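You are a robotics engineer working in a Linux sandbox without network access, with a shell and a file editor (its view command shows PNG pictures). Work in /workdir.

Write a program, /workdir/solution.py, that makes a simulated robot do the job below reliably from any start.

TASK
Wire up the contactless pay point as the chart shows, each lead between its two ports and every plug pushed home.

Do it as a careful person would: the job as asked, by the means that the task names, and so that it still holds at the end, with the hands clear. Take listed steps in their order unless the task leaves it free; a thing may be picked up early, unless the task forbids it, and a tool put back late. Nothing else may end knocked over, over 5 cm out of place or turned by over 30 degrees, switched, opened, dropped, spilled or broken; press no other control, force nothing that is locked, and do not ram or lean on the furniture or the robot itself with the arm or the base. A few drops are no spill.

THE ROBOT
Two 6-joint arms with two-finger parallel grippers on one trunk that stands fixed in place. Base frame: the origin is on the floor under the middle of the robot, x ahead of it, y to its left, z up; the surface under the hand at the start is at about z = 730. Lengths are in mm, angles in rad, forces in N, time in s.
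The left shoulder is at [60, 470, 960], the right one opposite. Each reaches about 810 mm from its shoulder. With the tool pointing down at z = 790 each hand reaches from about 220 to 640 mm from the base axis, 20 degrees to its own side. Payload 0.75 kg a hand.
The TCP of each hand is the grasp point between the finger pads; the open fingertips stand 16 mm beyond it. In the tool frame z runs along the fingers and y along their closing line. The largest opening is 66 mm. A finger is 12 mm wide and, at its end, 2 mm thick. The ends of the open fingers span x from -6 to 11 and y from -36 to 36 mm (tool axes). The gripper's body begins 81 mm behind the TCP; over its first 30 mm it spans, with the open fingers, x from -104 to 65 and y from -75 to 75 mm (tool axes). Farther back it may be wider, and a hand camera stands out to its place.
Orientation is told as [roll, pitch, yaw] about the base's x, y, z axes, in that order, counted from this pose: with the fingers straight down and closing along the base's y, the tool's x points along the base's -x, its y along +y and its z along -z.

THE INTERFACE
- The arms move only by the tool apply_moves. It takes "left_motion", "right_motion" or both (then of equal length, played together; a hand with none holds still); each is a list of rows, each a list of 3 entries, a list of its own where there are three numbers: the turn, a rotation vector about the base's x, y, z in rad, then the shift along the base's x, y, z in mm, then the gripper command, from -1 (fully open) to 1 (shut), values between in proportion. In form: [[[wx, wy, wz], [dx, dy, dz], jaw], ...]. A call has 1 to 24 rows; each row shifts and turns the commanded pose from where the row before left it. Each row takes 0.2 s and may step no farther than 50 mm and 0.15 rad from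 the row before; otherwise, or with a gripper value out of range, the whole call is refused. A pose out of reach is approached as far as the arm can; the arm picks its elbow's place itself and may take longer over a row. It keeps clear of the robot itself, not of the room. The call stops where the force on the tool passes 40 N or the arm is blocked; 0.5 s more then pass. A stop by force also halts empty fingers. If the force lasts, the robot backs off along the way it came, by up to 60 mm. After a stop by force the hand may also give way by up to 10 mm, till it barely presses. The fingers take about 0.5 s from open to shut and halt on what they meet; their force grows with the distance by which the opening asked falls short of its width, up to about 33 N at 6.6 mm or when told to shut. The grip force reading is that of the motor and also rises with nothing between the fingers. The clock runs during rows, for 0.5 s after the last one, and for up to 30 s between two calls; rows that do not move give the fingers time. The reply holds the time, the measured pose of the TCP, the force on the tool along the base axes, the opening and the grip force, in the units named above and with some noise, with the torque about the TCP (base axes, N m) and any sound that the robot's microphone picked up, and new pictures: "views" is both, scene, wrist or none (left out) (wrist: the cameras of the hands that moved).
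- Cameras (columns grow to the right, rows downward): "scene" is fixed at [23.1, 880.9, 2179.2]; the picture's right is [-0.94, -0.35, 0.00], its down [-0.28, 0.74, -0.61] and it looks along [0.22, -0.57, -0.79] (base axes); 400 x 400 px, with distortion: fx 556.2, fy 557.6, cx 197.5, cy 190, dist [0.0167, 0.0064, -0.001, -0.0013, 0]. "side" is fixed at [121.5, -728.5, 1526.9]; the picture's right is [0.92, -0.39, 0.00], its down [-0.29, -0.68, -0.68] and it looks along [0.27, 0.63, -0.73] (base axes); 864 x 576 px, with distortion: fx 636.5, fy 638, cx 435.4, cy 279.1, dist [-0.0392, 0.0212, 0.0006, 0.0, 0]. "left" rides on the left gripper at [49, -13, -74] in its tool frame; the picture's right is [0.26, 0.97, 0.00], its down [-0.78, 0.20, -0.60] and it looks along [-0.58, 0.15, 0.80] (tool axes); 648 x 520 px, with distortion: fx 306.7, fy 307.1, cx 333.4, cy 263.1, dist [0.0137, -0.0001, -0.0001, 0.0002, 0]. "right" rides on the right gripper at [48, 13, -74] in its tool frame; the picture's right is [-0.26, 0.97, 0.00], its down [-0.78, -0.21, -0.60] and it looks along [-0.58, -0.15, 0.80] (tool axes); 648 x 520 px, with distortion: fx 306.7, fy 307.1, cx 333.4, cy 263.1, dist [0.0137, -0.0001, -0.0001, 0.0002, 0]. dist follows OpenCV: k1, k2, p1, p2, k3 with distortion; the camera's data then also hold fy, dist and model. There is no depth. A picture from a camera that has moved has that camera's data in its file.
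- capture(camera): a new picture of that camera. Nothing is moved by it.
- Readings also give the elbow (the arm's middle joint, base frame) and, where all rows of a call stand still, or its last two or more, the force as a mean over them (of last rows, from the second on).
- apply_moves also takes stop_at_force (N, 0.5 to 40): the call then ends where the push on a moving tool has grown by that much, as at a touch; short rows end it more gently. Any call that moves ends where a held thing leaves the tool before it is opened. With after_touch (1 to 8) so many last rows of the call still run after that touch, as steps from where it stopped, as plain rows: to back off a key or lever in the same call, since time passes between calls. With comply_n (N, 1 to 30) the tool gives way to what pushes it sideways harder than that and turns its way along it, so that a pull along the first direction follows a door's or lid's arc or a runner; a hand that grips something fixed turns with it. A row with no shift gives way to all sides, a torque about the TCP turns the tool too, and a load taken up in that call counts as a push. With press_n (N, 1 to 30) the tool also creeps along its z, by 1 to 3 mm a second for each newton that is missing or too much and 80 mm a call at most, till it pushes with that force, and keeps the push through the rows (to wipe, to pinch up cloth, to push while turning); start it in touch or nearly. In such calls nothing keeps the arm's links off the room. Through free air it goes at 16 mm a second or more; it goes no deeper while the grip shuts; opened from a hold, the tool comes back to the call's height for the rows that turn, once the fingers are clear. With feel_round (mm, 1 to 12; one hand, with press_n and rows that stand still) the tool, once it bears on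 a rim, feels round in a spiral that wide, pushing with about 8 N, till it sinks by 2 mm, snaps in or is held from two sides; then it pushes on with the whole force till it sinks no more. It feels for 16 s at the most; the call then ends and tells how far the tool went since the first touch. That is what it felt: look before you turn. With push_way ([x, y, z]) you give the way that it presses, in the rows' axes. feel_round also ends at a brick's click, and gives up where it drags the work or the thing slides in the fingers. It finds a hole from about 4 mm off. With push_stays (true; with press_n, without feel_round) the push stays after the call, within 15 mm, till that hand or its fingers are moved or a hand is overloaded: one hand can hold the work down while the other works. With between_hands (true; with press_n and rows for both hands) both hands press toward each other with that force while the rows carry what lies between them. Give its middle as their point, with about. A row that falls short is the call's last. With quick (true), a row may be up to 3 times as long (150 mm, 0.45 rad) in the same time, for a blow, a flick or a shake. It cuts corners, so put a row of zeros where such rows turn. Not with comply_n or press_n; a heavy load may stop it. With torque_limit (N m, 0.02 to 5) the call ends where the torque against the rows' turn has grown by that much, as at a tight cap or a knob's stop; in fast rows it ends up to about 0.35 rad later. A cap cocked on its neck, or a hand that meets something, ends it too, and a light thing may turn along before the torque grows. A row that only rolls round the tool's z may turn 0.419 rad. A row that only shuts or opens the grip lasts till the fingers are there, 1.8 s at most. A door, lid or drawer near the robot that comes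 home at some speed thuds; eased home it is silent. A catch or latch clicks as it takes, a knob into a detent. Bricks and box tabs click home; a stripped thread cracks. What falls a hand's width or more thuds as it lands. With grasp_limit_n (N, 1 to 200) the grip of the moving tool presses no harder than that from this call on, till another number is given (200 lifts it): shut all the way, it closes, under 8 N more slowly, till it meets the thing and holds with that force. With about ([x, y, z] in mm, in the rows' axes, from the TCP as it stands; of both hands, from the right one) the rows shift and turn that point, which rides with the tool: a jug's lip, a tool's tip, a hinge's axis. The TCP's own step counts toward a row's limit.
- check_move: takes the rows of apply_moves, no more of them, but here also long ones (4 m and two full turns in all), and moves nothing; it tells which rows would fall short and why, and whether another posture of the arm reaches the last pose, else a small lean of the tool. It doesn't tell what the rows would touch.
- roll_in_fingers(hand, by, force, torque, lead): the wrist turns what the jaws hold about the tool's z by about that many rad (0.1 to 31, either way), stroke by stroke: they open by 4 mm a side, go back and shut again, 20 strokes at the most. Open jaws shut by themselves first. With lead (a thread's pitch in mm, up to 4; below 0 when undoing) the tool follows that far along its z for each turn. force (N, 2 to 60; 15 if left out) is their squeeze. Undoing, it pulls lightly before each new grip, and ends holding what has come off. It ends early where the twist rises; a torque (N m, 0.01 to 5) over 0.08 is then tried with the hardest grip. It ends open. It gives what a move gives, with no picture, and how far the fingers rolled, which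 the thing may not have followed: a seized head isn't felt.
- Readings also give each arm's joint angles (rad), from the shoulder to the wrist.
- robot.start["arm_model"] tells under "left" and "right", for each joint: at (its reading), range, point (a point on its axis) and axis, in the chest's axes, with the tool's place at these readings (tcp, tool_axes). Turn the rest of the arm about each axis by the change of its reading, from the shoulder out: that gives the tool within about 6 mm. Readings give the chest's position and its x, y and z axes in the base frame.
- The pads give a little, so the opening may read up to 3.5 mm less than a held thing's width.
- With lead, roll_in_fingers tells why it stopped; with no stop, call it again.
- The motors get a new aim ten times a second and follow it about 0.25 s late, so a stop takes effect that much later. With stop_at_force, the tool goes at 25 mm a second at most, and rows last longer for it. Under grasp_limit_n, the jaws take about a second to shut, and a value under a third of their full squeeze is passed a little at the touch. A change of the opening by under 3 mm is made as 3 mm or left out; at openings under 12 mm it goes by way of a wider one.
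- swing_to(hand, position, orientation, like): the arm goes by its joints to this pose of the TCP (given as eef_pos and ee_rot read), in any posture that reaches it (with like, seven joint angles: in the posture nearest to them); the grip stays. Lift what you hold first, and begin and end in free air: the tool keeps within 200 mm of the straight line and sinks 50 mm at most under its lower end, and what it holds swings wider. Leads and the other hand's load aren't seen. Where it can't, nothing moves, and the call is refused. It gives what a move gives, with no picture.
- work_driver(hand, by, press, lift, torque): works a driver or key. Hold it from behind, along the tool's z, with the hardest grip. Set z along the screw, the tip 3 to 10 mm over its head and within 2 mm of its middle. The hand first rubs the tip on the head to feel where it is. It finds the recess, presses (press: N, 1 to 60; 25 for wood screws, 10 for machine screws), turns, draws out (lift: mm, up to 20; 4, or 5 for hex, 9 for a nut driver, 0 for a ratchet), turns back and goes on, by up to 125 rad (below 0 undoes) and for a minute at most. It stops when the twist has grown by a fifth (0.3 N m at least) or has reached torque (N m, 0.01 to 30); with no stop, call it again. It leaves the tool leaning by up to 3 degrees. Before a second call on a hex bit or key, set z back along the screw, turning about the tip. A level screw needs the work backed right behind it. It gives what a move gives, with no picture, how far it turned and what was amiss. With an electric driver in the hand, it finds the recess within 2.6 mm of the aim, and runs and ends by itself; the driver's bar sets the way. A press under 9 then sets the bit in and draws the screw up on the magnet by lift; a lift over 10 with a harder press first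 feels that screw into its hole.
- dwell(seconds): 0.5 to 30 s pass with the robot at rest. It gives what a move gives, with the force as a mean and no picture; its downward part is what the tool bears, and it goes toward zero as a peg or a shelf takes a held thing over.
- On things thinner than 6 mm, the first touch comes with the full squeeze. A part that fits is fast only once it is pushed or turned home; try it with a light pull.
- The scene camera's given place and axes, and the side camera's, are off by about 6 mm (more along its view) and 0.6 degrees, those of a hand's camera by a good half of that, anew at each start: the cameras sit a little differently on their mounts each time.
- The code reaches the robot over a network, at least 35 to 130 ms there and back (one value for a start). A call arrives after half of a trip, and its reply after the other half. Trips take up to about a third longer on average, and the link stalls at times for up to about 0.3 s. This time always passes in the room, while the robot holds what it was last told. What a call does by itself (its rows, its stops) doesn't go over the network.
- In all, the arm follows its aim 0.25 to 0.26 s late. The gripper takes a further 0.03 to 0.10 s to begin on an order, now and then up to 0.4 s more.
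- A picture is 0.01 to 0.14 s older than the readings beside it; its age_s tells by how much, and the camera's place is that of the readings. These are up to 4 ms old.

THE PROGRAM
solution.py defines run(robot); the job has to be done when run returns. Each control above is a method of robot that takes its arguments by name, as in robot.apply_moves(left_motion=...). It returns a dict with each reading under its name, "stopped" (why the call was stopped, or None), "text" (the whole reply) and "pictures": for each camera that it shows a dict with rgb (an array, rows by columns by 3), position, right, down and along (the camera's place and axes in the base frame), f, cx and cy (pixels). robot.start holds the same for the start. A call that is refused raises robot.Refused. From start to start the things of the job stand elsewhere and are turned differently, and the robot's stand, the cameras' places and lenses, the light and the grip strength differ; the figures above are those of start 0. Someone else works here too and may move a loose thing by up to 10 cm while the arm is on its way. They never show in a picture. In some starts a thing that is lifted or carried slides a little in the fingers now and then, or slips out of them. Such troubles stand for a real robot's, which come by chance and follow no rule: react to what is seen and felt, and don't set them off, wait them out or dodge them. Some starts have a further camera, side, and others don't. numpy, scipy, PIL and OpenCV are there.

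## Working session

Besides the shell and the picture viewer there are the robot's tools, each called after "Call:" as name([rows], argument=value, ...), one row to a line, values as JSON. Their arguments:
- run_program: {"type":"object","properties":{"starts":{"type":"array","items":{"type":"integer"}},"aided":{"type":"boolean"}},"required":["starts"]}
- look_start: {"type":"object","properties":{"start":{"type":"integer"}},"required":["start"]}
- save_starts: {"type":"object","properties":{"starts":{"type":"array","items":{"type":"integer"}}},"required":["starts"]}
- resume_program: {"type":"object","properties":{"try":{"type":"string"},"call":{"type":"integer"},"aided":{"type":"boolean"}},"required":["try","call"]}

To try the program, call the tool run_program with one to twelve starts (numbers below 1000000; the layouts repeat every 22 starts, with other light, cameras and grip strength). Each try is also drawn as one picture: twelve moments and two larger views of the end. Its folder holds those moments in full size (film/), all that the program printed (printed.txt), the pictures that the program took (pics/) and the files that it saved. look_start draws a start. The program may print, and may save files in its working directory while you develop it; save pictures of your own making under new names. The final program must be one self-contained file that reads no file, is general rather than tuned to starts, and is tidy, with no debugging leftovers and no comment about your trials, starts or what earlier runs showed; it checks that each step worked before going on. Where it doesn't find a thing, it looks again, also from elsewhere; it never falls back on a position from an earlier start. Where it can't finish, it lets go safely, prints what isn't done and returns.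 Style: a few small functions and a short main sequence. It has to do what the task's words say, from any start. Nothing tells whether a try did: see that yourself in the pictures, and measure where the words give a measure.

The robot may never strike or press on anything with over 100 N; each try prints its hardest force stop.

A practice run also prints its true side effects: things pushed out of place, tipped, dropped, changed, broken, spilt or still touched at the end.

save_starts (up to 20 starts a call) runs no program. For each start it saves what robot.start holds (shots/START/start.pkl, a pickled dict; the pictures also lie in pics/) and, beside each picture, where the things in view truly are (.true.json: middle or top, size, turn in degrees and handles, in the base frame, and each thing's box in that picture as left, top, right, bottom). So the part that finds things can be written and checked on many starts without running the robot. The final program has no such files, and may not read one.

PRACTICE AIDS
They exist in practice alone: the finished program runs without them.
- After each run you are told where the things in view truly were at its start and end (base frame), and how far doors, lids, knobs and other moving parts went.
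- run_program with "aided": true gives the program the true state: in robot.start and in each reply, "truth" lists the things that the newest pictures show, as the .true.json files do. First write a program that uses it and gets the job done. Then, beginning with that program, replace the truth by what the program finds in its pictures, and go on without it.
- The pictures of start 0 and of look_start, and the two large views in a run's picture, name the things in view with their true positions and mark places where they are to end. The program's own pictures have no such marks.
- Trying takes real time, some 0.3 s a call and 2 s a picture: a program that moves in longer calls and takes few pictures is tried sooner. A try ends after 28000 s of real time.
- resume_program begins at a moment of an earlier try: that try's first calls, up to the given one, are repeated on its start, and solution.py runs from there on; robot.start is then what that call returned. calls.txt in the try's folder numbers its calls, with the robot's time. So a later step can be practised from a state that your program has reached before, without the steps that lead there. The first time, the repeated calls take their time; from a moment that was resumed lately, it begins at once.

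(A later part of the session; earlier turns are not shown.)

View /workdir/tmp/m1.png

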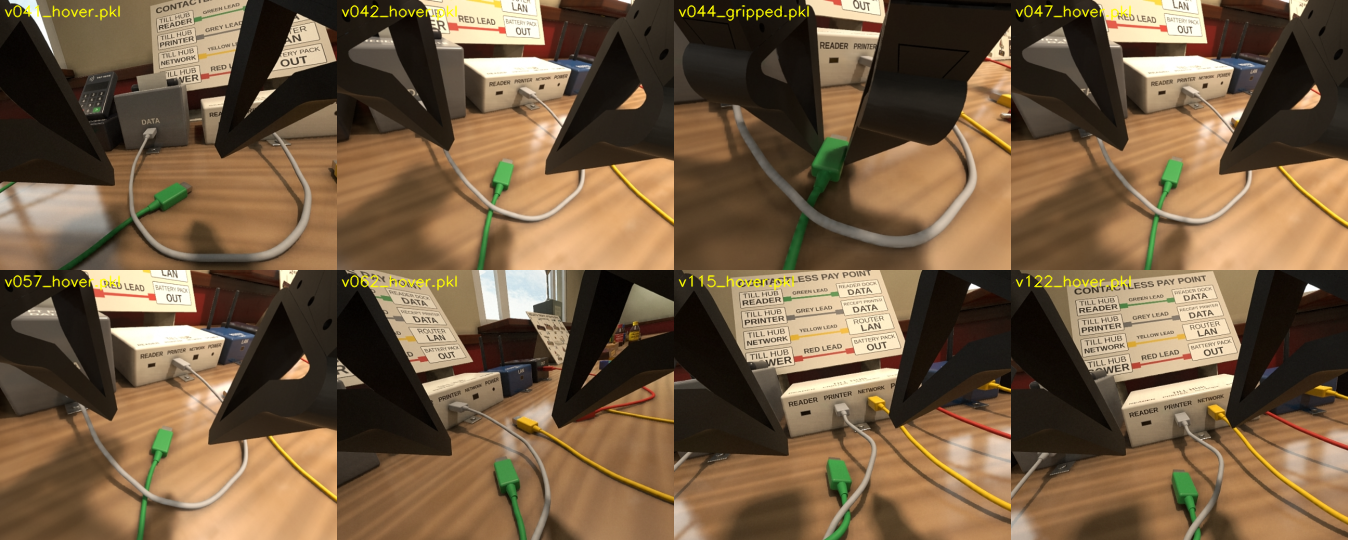

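Call:
run_program(starts=[500,501,502,503,504,505,506,507,508,509,510])

```text
start 500: the program ran to its end; ended at 704 s after 479 calls; force stops 3, the hardest at 40 N; side effects: none; picture: runs/036_start500/film.png
truly, at the start (base frame, mm): green lead middle [264.0, 363.0, 732.0]; green plug middle [382.0, 417.0, 734.0], turned -92.0 degrees; green plug middle [379.0, 301.0, 735.0], turned -92.0 degrees; grey lead middle [330.0, -3.0, 732.0]; grey plug middle [417.0, 88.0, 735.0], turned -71.0 degrees; grey plug middle [463.0, -17.0, 735.0], turned -74.0 degrees; yellow lead middle [350.0, -21.0, 734.0]; yellow plug middle [472.0, 28.0, 736.0], turned -92.0 degrees; yellow plug middle [465.0, -86.0, 736.0], turned -95.0 degrees; red lead middle [317.0, -150.0, 734.0]; red plug middle [442.0, -147.0, 736.0], turned -116.0 degrees; red plug middle [403.0, -256.0, 736.0], turned -120.0 degrees
truly, at the end (base frame, mm): green lead middle [424.0, 249.0, 747.0]; green plug middle [523.0, 380.0, 766.0], turned -89.0 degrees; green plug middle [524.0, 120.0, 766.0], turned -90.0 degrees; grey lead middle [453.0, 103.0, 752.0]; grey plug middle [524.0, 239.0, 766.0], turned -87.0 degrees; grey plug middle [524.0, 70.0, 766.0], turned -90.0 degrees; yellow lead middle [449.0, -40.0, 747.0]; yellow plug middle [526.0, 20.0, 766.0], turned -91.0 degrees; yellow plug middle [526.0, -140.0, 766.0], turned -90.0 degrees; red lead middle [420.0, -148.0, 747.0]; red plug middle [525.0, -30.0, 766.0], turned -89.0 degrees; red plug middle [525.0, -265.0, 766.0], turned -90.0 degrees; column middle [405.0, -435.0, 743.0], turned -90.0 degrees; sea disc middle [400.0, -515.0, 736.0], turned -90.0 degrees; bell foot middle [490.0, -475.0, 738.0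], turned -90.0 degrees; boat hull middle [310.0, -572.0, 743.0], turned -90.0 degrees

start 501: the program ran to its end; ended at 539 s after 369 calls; force stops 0; side effects: none; picture: runs/036_start501/film.png
truly, at the start (base frame, mm): green lead middle [251.0, 228.0, 732.0]; green plug middle [329.0, 331.0, 734.0], turned -64.0 degrees; green plug middle [381.0, 227.0, 735.0], turned -64.0 degrees; grey lead middle [274.0, -53.0, 733.0]; grey plug middle [364.0, 46.0, 735.0], turned -71.0 degrees; grey plug middle [401.0, -65.0, 735.0], turned -68.0 degrees; yellow lead middle [314.0, -90.0, 733.0]; yellow plug middle [420.0, -13.0, 736.0], turned -80.0 degrees; yellow plug middle [441.0, -127.0, 736.0], turned -79.0 degrees; red lead middle [250.0, -310.0, 733.0]; red plug middle [363.0, -243.0, 736.0], turned -86.0 degrees; red plug middle [371.0, -359.0, 736.0], turned -86.0 degrees
truly, at the end (base frame, mm): green lead middle [373.0, 200.0, 751.0]; green plug middle [473.0, 330.0, 766.0], turned -88.0 degrees; green plug middle [474.0, 70.0, 767.0], turned -91.0 degrees; grey lead middle [362.0, 107.0, 747.0]; grey plug middle [474.0, 190.0, 766.0], turned -89.0 degrees; grey plug middle [474.0, 20.0, 766.0], turned -90.0 degrees; yellow lead middle [361.0, -111.0, 746.0]; yellow plug middle [476.0, -30.0, 766.0], turned -89.0 degrees; yellow plug middle [476.0, -190.0, 766.0], turned -90.0 degrees; red lead middle [369.0, -198.0, 748.0]; red plug middle [475.0, -80.0, 766.0], turned -90.0 degrees; red plug middle [475.0, -315.0, 766.0], turned -90.0 degrees; column middle [355.0, -485.0, 743.0], turned -90.0 degrees; bell foot middle [440.0, -525.0, 738.0], turned -90.0 degrees; sea disc middle [350.0, -565.0, 736.0], turned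 -90.0 degrees; boat hull middle [260.0, -622.0, 743.0], turned -90.0 degrees

start 502: the program ran to its end; ended at 572 s after 411 calls; force stops 0; side effects: none; picture: runs/036_start502/film.png
truly, at the start (base frame, mm): green lead middle [289.0, 376.0, 732.0]; green plug middle [419.0, 381.0, 734.0], turned -114.0 degrees; green plug middle [372.0, 275.0, 735.0], turned -114.0 degrees; grey lead middle [282.0, 163.0, 732.0]; grey plug middle [412.0, 171.0, 735.0], turned -113.0 degrees; grey plug middle [367.0, 64.0, 735.0], turned -113.0 degrees; yellow lead middle [282.0, -92.0, 733.0]; yellow plug middle [381.0, -4.0, 736.0], turned -75.0 degrees; yellow plug middle [412.0, -116.0, 736.0], turned -75.0 degrees; red lead middle [287.0, -274.0, 733.0]; red plug middle [379.0, -181.0, 736.0], turned -71.0 degrees; red plug middle [417.0, -291.0, 736.0], turned -71.0 degrees; wiring chart middle [766.0, 15.0, 903.0], turned -90.0 degrees; column middle [355.0, -485.0, 743.0], turned -90.0 degrees
truly, at the end (base frame, mm): green lead middle [373.0, 199.0, 750.0]; green plug middle [473.0, 330.0, 766.0], turned -89.0 degrees; green plug middle [474.0, 70.0, 766.0], turned -90.0 degrees; grey lead middle [362.0, 106.0, 747.0]; grey plug middle [474.0, 190.0, 766.0], turned -90.0 degrees; grey plug middle [474.0, 20.0, 766.0], turned -90.0 degrees; yellow lead middle [361.0, -110.0, 747.0]; yellow plug middle [476.0, -30.0, 766.0], turned -90.0 degrees; yellow plug middle [476.0, -190.0, 766.0], turned -90.0 degrees; red lead middle [370.0, -199.0, 746.0]; red plug middle [474.0, -80.0, 765.0], turned -90.0 degrees; red plug middle [475.0, -315.0, 766.0], turned -90.0 degrees; column middle [355.0, -485.0, 743.0], turned -90.0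 degrees; bell foot middle [440.0, -525.0, 738.0], turned -90.0 degrees; sea disc middle [350.0, -565.0, 736.0], turned -90.0 degrees; boat hull middle [260.0, -622.0, 743.0], turned -90.0 degrees

start 503: the program ran to its end; ended at 503 s after 369 calls; force stops 0; side effects: none; picture: runs/036_start503/film.png
truly, at the start (base frame, mm): green lead middle [322.0, 284.0, 732.0]; green plug middle [382.0, 399.0, 734.0], turned -55.0 degrees; green plug middle [450.0, 305.0, 735.0], turned -55.0 degrees; grey lead middle [272.0, 90.0, 733.0]; grey plug middle [407.0, 121.0, 735.0], turned -102.0 degrees; grey plug middle [363.0, 0.0, 735.0], turned -104.0 degrees; yellow lead middle [319.0, -19.0, 733.0]; yellow plug middle [407.0, 74.0, 736.0], turned -75.0 degrees; yellow plug middle [455.0, -35.0, 736.0], turned -71.0 degrees; red lead middle [340.0, -252.0, 733.0]; red plug middle [438.0, -166.0, 736.0], turned -75.0 degrees; red plug middle [468.0, -278.0, 736.0], turned -75.0 degrees
truly, at the end (base frame, mm): green lead middle [423.0, 250.0, 749.0]; green plug middle [523.0, 380.0, 766.0], turned -89.0 degrees; green plug middle [524.0, 120.0, 766.0], turned -91.0 degrees; grey lead middle [412.0, 155.0, 746.0]; grey plug middle [524.0, 240.0, 766.0], turned -90.0 degrees; grey plug middle [524.0, 70.0, 766.0], turned -91.0 degrees; yellow lead middle [412.0, -61.0, 746.0]; yellow plug middle [526.0, 20.0, 766.0], turned -90.0 degrees; yellow plug middle [526.0, -140.0, 766.0], turned -90.0 degrees; red lead middle [419.0, -149.0, 748.0]; red plug middle [524.0, -31.0, 766.0], turned -88.0 degrees; red plug middle [525.0, -265.0, 766.0], turned -90.0 degrees; column middle [405.0, -435.0, 743.0], turned -90.0 degrees; sea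 disc middle [400.0, -515.0, 736.0], turned -90.0 degrees; bell foot middle [490.0, -475.0, 738.0], turned -90.0 degrees; boat hull middle [310.0, -572.0, 743.0], turned -90.0 degrees

start 504: the program ran to its end; ended at 540 s after 394 calls; force stops 1, the hardest at 40 N; side effects: none; picture: runs/036_start504/film.png
truly, at the start (base frame, mm): green lead middle [326.0, 210.0, 732.0]; green plug middle [428.0, 290.0, 734.0], turned -79.0 degrees; green plug middle [452.0, 176.0, 735.0], turned -79.0 degrees; grey lead middle [312.0, 73.0, 732.0]; grey plug middle [443.0, 73.0, 735.0], turned -116.0 degrees; grey plug middle [391.0, -31.0, 735.0], turned -116.0 degrees; yellow lead middle [312.0, -102.0, 733.0]; yellow plug middle [444.0, -104.0, 736.0], turned -117.0 degrees; yellow plug middle [392.0, -207.0, 736.0], turned -117.0 degrees; red lead middle [307.0, -366.0, 733.0]; red plug middle [426.0, -312.0, 736.0], turned -92.0 degrees; red plug middle [421.0, -428.0, 736.0], turned -92.0 degrees; column middle [405.0, -585.0, 743.0], turned -90.0 degrees; bell foot middle [490.0, -625.0, 738.0], turned -90.0 degrees; wiring chart middle [804.0, -174.0, 903.0], turned -92.0 degrees; sea disc middle [400.0, -665.0, 736.0], turned -90.0 degrees
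truly, at the end (base frame, mm): green lead middle [423.0, 101.0, 749.0]; green plug middle [523.0, 230.0, 766.0], turned -89.0 degrees; green plug middle [524.0, -30.0, 766.0], turned -90.0 degrees; grey lead middle [412.0, 6.0, 746.0]; grey plug middle [524.0, 90.0, 766.0], turned -90.0 degrees; grey plug middle [524.0, -80.0, 766.0], turned -90.0 degrees; yellow lead middle [412.0, -211.0, 746.0]; yellow plug middle [526.0, -130.0, 766.0], turned -90.0 degrees; yellow plug middle [526.0, -290.0, 766.0], turned -90.0 degrees; red lead middle [419.0, -298.0, 749.0]; red plug middle [525.0, -180.0, 766.0], turned -90.0 degrees; red plug middle [525.0, -415.0, 766.0], turned -90.0 degrees; column middle [405.0, -585.0, 743.0], turned -90.0 degrees; bell foot middle [490.0, -625.0, 738.0], turned -90.0 degrees; sea disc middle [400.0, -665.0, 736.0], turned -90.0 degrees

start 505: the program ran to its end; ended at 570 s after 399 calls; force stops 0; side effects: none; picture: runs/036_start505/film.png
truly, at the start (base frame, mm): green lead middle [251.0, 224.0, 732.0]; green plug middle [356.0, 300.0, 734.0], turned -81.0 degrees; green plug middle [376.0, 186.0, 735.0], turned -81.0 degrees; grey lead middle [341.0, 47.0, 732.0]; grey plug middle [436.0, 137.0, 735.0], turned -73.0 degrees; grey plug middle [469.0, 25.0, 735.0], turned -73.0 degrees; yellow lead middle [333.0, -90.0, 733.0]; yellow plug middle [460.0, -53.0, 736.0], turned -100.0 degrees; yellow plug middle [441.0, -167.0, 736.0], turned -100.0 degrees; red lead middle [373.0, -355.0, 733.0]; red plug middle [493.0, -304.0, 736.0], turned -93.0 degrees; red plug middle [487.0, -420.0, 736.0], turned -93.0 degrees
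truly, at the end (base frame, mm): green lead middle [424.0, 150.0, 750.0]; green plug middle [523.0, 280.0, 766.0], turned -90.0 degrees; green plug middle [524.0, 20.0, 766.0], turned -90.0 degrees; grey lead middle [412.0, 56.0, 746.0]; grey plug middle [524.0, 140.0, 766.0], turned -90.0 degrees; grey plug middle [524.0, -30.0, 766.0], turned -90.0 degrees; yellow lead middle [411.0, -163.0, 746.0]; yellow plug middle [526.0, -80.0, 766.0], turned -89.0 degrees; yellow plug middle [526.0, -240.0, 766.0], turned -90.0 degrees; red lead middle [419.0, -249.0, 748.0]; red plug middle [525.0, -130.0, 766.0], turned -89.0 degrees; red plug middle [525.0, -365.0, 766.0], turned -90.0 degrees; column middle [405.0, -535.0, 743.0], turned -90.0 degrees; bell foot middle [490.0, -575.0, 738.0], turned -90.0 degrees; sea disc middle [400.0, -615.0, 736.0], turned -90.0 degrees; boat hull middle [310.0, -672.0, 743.0], turned -90.0 degrees

start 506: the program ran to its end; ended at 625 s after 459 calls; force stops 2, the hardest at 40 N; side effects: none; picture: runs/036_start506/film.png
truly, at the start (base frame, mm): green lead middle [362.0, 215.0, 732.0]; green plug middle [491.0, 208.0, 734.0], turned -120.0 degrees; green plug middle [435.0, 106.0, 735.0], turned -120.0 degrees; grey lead middle [316.0, 12.0, 732.0]; grey plug middle [445.0, 28.0, 735.0], turned -109.0 degrees; grey plug middle [408.0, -81.0, 735.0], turned -109.0 degrees; yellow lead middle [324.0, -211.0, 733.0]; yellow plug middle [428.0, -131.0, 736.0], turned -79.0 degrees; yellow plug middle [451.0, -245.0, 736.0], turned -79.0 degrees; red lead middle [317.0, -386.0, 733.0]; red plug middle [444.0, -354.0, 736.0], turned -102.0 degrees; red plug middle [419.0, -468.0, 736.0], turned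 -102.0 degrees; column middle [405.0, -585.0, 743.0], turned -90.0 degrees; bell foot middle [490.0, -625.0, 738.0], turned -90.0 degrees
truly, at the end (base frame, mm): green lead middle [423.0, 102.0, 750.0]; green plug middle [523.0, 230.0, 766.0], turned -89.0 degrees; green plug middle [524.0, -30.0, 766.0], turned -91.0 degrees; grey lead middle [412.0, 9.0, 746.0]; grey plug middle [524.0, 90.0, 766.0], turned -90.0 degrees; grey plug middle [524.0, -80.0, 766.0], turned -89.0 degrees; yellow lead middle [411.0, -213.0, 747.0]; yellow plug middle [526.0, -130.0, 766.0], turned -89.0 degrees; yellow plug middle [526.0, -290.0, 766.0], turned -89.0 degrees; red lead middle [419.0, -299.0, 747.0]; red plug middle [524.0, -180.0, 765.0], turned -89.0 degrees; red plug middle [525.0, -415.0, 766.0], turned -90.0 degrees; column middle [405.0, -585.0, 743.0], turned -90.0 degrees; bell foot middle [490.0, -625.0, 738.0], turned -90.0 degrees; sea disc middle [400.0, -665.0, 736.0], turned -90.0 degrees

start 507: the program ran to its end; ended at 532 s after 383 calls; force stops 1, the hardest at 40 N; side effects: none; picture: runs/036_start507/film.png
truly, at the start (base frame, mm): green lead middle [311.0, 129.0, 732.0]; green plug middle [424.0, 191.0, 734.0], turned -88.0 degrees; green plug middle [429.0, 75.0, 735.0], turned -88.0 degrees; grey lead middle [257.0, -81.0, 732.0]; grey plug middle [357.0, 3.0, 735.0], turned -76.0 degrees; grey plug middle [384.0, -109.0, 735.0], turned -76.0 degrees; yellow lead middle [350.0, -120.0, 734.0]; yellow plug middle [482.0, -116.0, 736.0], turned -115.0 degrees; yellow plug middle [434.0, -222.0, 736.0], turned -115.0 degrees; red lead middle [325.0, -403.0, 733.0]; red plug middle [388.0, -288.0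, 736.0], turned -55.0 degrees; red plug middle [455.0, -384.0, 736.0], turned -55.0 degrees
truly, at the end (base frame, mm): green lead middle [424.0, 151.0, 747.0]; green plug middle [523.0, 280.0, 766.0], turned -90.0 degrees; green plug middle [524.0, 20.0, 766.0], turned -91.0 degrees; grey lead middle [422.0, 27.0, 747.0]; grey plug middle [524.0, 140.0, 766.0], turned -89.0 degrees; grey plug middle [524.0, -30.0, 766.0], turned -90.0 degrees; yellow lead middle [415.0, -147.0, 746.0]; yellow plug middle [525.0, -80.0, 766.0], turned -89.0 degrees; yellow plug middle [526.0, -240.0, 766.0], turned -90.0 degrees; red lead middle [420.0, -248.0, 747.0]; red plug middle [525.0, -130.0, 766.0], turned -90.0 degrees; red plug middle [525.0, -365.0, 766.0], turned -90.0 degrees; column middle [405.0, -535.0, 743.0], turned -90.0 degrees; bell foot middle [490.0, -575.0, 738.0], turned -90.0 degrees; sea disc middle [400.0, -615.0, 736.0], turned -90.0 degrees; boat hull middle [310.0, -672.0, 743.0], turned -90.0 degrees

start 508: the program ran to its end; ended at 665 s after 483 calls; force stops 1, the hardest at 40 N; side effects: none; picture: runs/036_start508/film.png
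truly, at the start (base frame, mm): green lead middle [312.0, 405.0, 732.0]; green plug middle [438.0, 435.0, 734.0], turned -103.0 degrees; green plug middle [413.0, 322.0, 735.0], turned -103.0 degrees; grey lead middle [285.0, -7.0, 733.0]; grey plug middle [384.0, 78.0, 735.0], turned -76.0 degrees; grey plug middle [412.0, -34.0, 735.0], turned -76.0 degrees; yellow lead middle [361.0, -36.0, 733.0]; yellow plug middle [484.0, 12.0, 736.0], turned -95.0 degrees; yellow plug middle [474.0, -104.0, 736.0], turned -95.0 degrees; red lead middle [329.0, -266.0, 733.0]; red plug middle [445.0, -208.0, 736.0], turned -90.0 degrees; red plug middle [446.0, -324.0, 736.0], turned -90.0 degrees; column middle [405.0, -435.0, 743.0], turned -90.0 degrees
truly, at the end (base frame, mm): green lead middle [424.0, 251.0, 750.0]; green plug middle [523.0, 380.0, 766.0], turned -90.0 degrees; green plug middle [524.0, 120.0, 766.0], turned -91.0 degrees; grey lead middle [412.0, 158.0, 746.0]; grey plug middle [524.0, 240.0, 766.0], turned -90.0 degrees; grey plug middle [524.0, 70.0, 766.0], turned -90.0 degrees; yellow lead middle [412.0, -61.0, 746.0]; yellow plug middle [526.0, 20.0, 766.0], turned -90.0 degrees; yellow plug middle [526.0, -140.0, 766.0], turned -90.0 degrees; red lead middle [419.0, -148.0, 748.0]; red plug middle [525.0, -30.0, 765.0], turned -90.0 degrees; red plug middle [525.0, -265.0, 766.0], turned -90.0 degrees; column middle [405.0, -435.0, 743.0], turned -90.0 degrees; sea disc middle [400.0, -515.0, 736.0], turned -90.0 degrees; bell foot middle [490.0, -475.0, 738.0], turned -90.0 degrees; boat hull middle [310.0, -572.0, 743.0], turned -90.0 degrees

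start 509: the program ran to its end; ended at 646 s after 453 calls; force stops 2, the hardest at 40 N; side effects: none; picture: runs/036_start509/film.png
truly, at the start (base frame, mm): green lead middle [365.0, 186.0, 732.0]; green plug middle [462.0, 271.0, 734.0], turned -75.0 degrees; green plug middle [492.0, 159.0, 735.0], turned -75.0 degrees; grey lead middle [325.0, 25.0, 732.0]; grey plug middle [455.0, 44.0, 735.0], turned -108.0 degrees; grey plug middle [418.0, -66.0, 735.0], turned -108.0 degrees; yellow lead middle [318.0, -204.0, 733.0]; yellow plug middle [442.0, -157.0, 736.0], turned -96.0 degrees; yellow plug middle [431.0, -273.0, 736.0], turned -96.0 degrees; red lead middle [289.0, -384.0, 733.0]; red plug middle [405.0, -324.0, 736.0], turned -89.0 degrees; red plug middle [406.0, -440.0, 736.0], turned -89.0 degrees
truly, at the end (base frame, mm): green lead middle [423.0, 101.0, 749.0]; green plug middle [523.0, 230.0, 766.0], turned -89.0 degrees; green plug middle [524.0, -30.0, 766.0], turned -90.0 degrees; grey lead middle [412.0, 12.0, 745.0]; grey plug middle [524.0, 90.0, 765.0], turned -90.0 degrees; grey plug middle [524.0, -80.0, 765.0], turned -90.0 degrees; yellow lead middle [412.0, -211.0, 746.0]; yellow plug middle [526.0, -130.0, 766.0], turned -90.0 degrees; yellow plug middle [527.0, -290.0, 766.0], turned -90.0 degrees; red lead middle [419.0, -298.0, 748.0]; red plug middle [525.0, -180.0, 766.0], turned -90.0 degrees; red plug middle [525.0, -415.0, 766.0], turned -90.0 degrees; column middle [405.0, -585.0, 743.0], turned -90.0 degrees; bell foot middle [490.0, -625.0, 738.0], turned -90.0 degrees; sea disc middle [400.0, -665.0, 736.0], turned -90.0 degrees

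start 510: the program ran to its end; ended at 591 s after 417 calls; force stops 2, the hardest at 40 N; side effects: none; picture: runs/036_start510/film.png
truly, at the start (base frame, mm): green lead middle [266.0, 55.0, 732.0]; green plug middle [352.0, 153.0, 734.0], turned -68.0 degrees; green plug middle [395.0, 45.0, 735.0], turned -68.0 degrees; grey lead middle [306.0, 8.0, 734.0]; grey plug middle [405.0, 93.0, 735.0], turned -76.0 degrees; grey plug middle [433.0, -19.0, 735.0], turned -75.0 degrees; yellow lead middle [299.0, -138.0, 733.0]; yellow plug middle [429.0, -120.0, 736.0], turned -108.0 degrees; yellow plug middle [394.0, -230.0, 736.0], turned -108.0 degrees; red lead middle [276.0, -265.0, 734.0]; red plug middle [370.0, -178.0, 736.0], turned -76.0 degrees; red plug middle [411.0, -301.0, 736.0], turned -83.0 degrees; column middle [405.0, -585.0, 743.0], turned -90.0 degrees; bell foot middle [490.0, -625.0, 738.0], turned -90.0 degrees; sea disc middle [400.0, -665.0, 736.0], turned -90.0 degrees
truly, at the end (base frame, mm): green lead middle [424.0, 101.0, 746.0]; green plug middle [523.0, 230.0, 766.0], turned -89.0 degrees; green plug middle [524.0, -30.0, 766.0], turned -90.0 degrees; grey lead middle [412.0, 4.0, 747.0]; grey plug middle [524.0, 90.0, 766.0], turned -90.0 degrees; grey plug middle [524.0, -80.0, 766.0], turned -90.0 degrees; yellow lead middle [412.0, -213.0, 746.0]; yellow plug middle [526.0, -130.0, 766.0], turned -89.0 degrees; yellow plug middle [526.0, -290.0, 766.0], turned -90.0 degrees; red lead middle [419.0, -298.0, 748.0]; red plug middle [525.0, -180.0, 766.0], turned -90.0 degrees; red plug middle [525.0, -415.0, 766.0], turned -90.0 degrees; column middle [405.0, -585.0, 743.0], turned -90.0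 degrees; bell foot middle [490.0, -625.0, 738.0], turned -90.0 degrees; sea disc middle [400.0, -665.0, 736.0], turned -90.0 degrees
```

```bash
cd /workdir; R=$(ls -dt runs/* | head -1 | sed 's/.*\/\([0-9]*\)_.*/\1/'); echo run $R; cat runs/${R}_*/printed.txt; cmp solution.py bak/final_035.py && echo final in place; grep -cE "open\(|pickle|dbg|truth" solution.py
```

```text
run 036
final in place
0
```

```bash
cd /workdir && cmp solution.py bak/final_035.py && echo same && python3 -m py_compile solution.py && wc -l solution.py && grep -nE "open\(|truth|pickle|imwrite|np\.load|np\.save" solution.py; sed -n 1,60p solution.py
```

```text
same
1209 solution.py
"""Wire up the contactless pay point: four leads, eight plugs.

Lengths are in mm, angles in rad.  Places are told in the frame of the row of devices: its
origin is on the table under the middle of the hub's front, x into the devices, y left, z up.
"""
from collections import namedtuple
from contextlib import suppress
from functools import lru_cache

import cv2
import numpy as np
from PIL import Image, ImageDraw, ImageFont
from scipy.optimize import least_squares
from scipy.spatial.transform import Rotation


# ---------------------------------------------------------------- geometry

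def pose(turn=(0, 0, 0), shift=(0, 0, 0)):
    """4 x 4 pose (or a stack of them) from a rotation vector and a shift."""
    turn = np.asarray(turn, float)
    T = np.zeros(turn.shape[:-1] + (4, 4))
    T[..., :3, :3] = Rotation.from_rotvec(turn.reshape(-1, 3)).as_matrix().reshape(turn.shape + (3,))
    T[..., :3, 3] = shift
    T[..., 3, 3] = 1
    return T


def placed(position, roll=0.0, pitch=0.0, yaw=0.0):
    return pose(Rotation.from_euler('xyz', [roll, pitch, yaw]).as_rotvec(), position)


def hinge(axis, point, angle):
    T = pose(axis * np.asarray(angle)[..., None])
    T[..., :3, 3] = point - (T[..., :3, :3] @ point[..., None])[..., 0]
    return T


def apply(T, points):
    return np.asarray(points, float) @ T[:3, :3].T + T[:3, 3]


def between(A, B):
    """Turn and shift, along the fixed axes, that lead from pose A to pose B."""
    return np.r_[Rotation.from_matrix(B[:3, :3] @ A[:3, :3].T).as_rotvec(), B[:3, 3] - A[:3, 3]]


def apart(A, B):
    """Distance between two poses; a turn counts as at the end of a 50 mm lever."""
    return norm(between(A, B) * [50, 50, 50, 1, 1, 1])


def moved(T, step):
    out = pose(step[:3]) @ T
    out[:3, 3] = T[:3, 3] + step[3:]
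    return out


def shifted(T, shift):
    return pose(shift=shift) @ T
```

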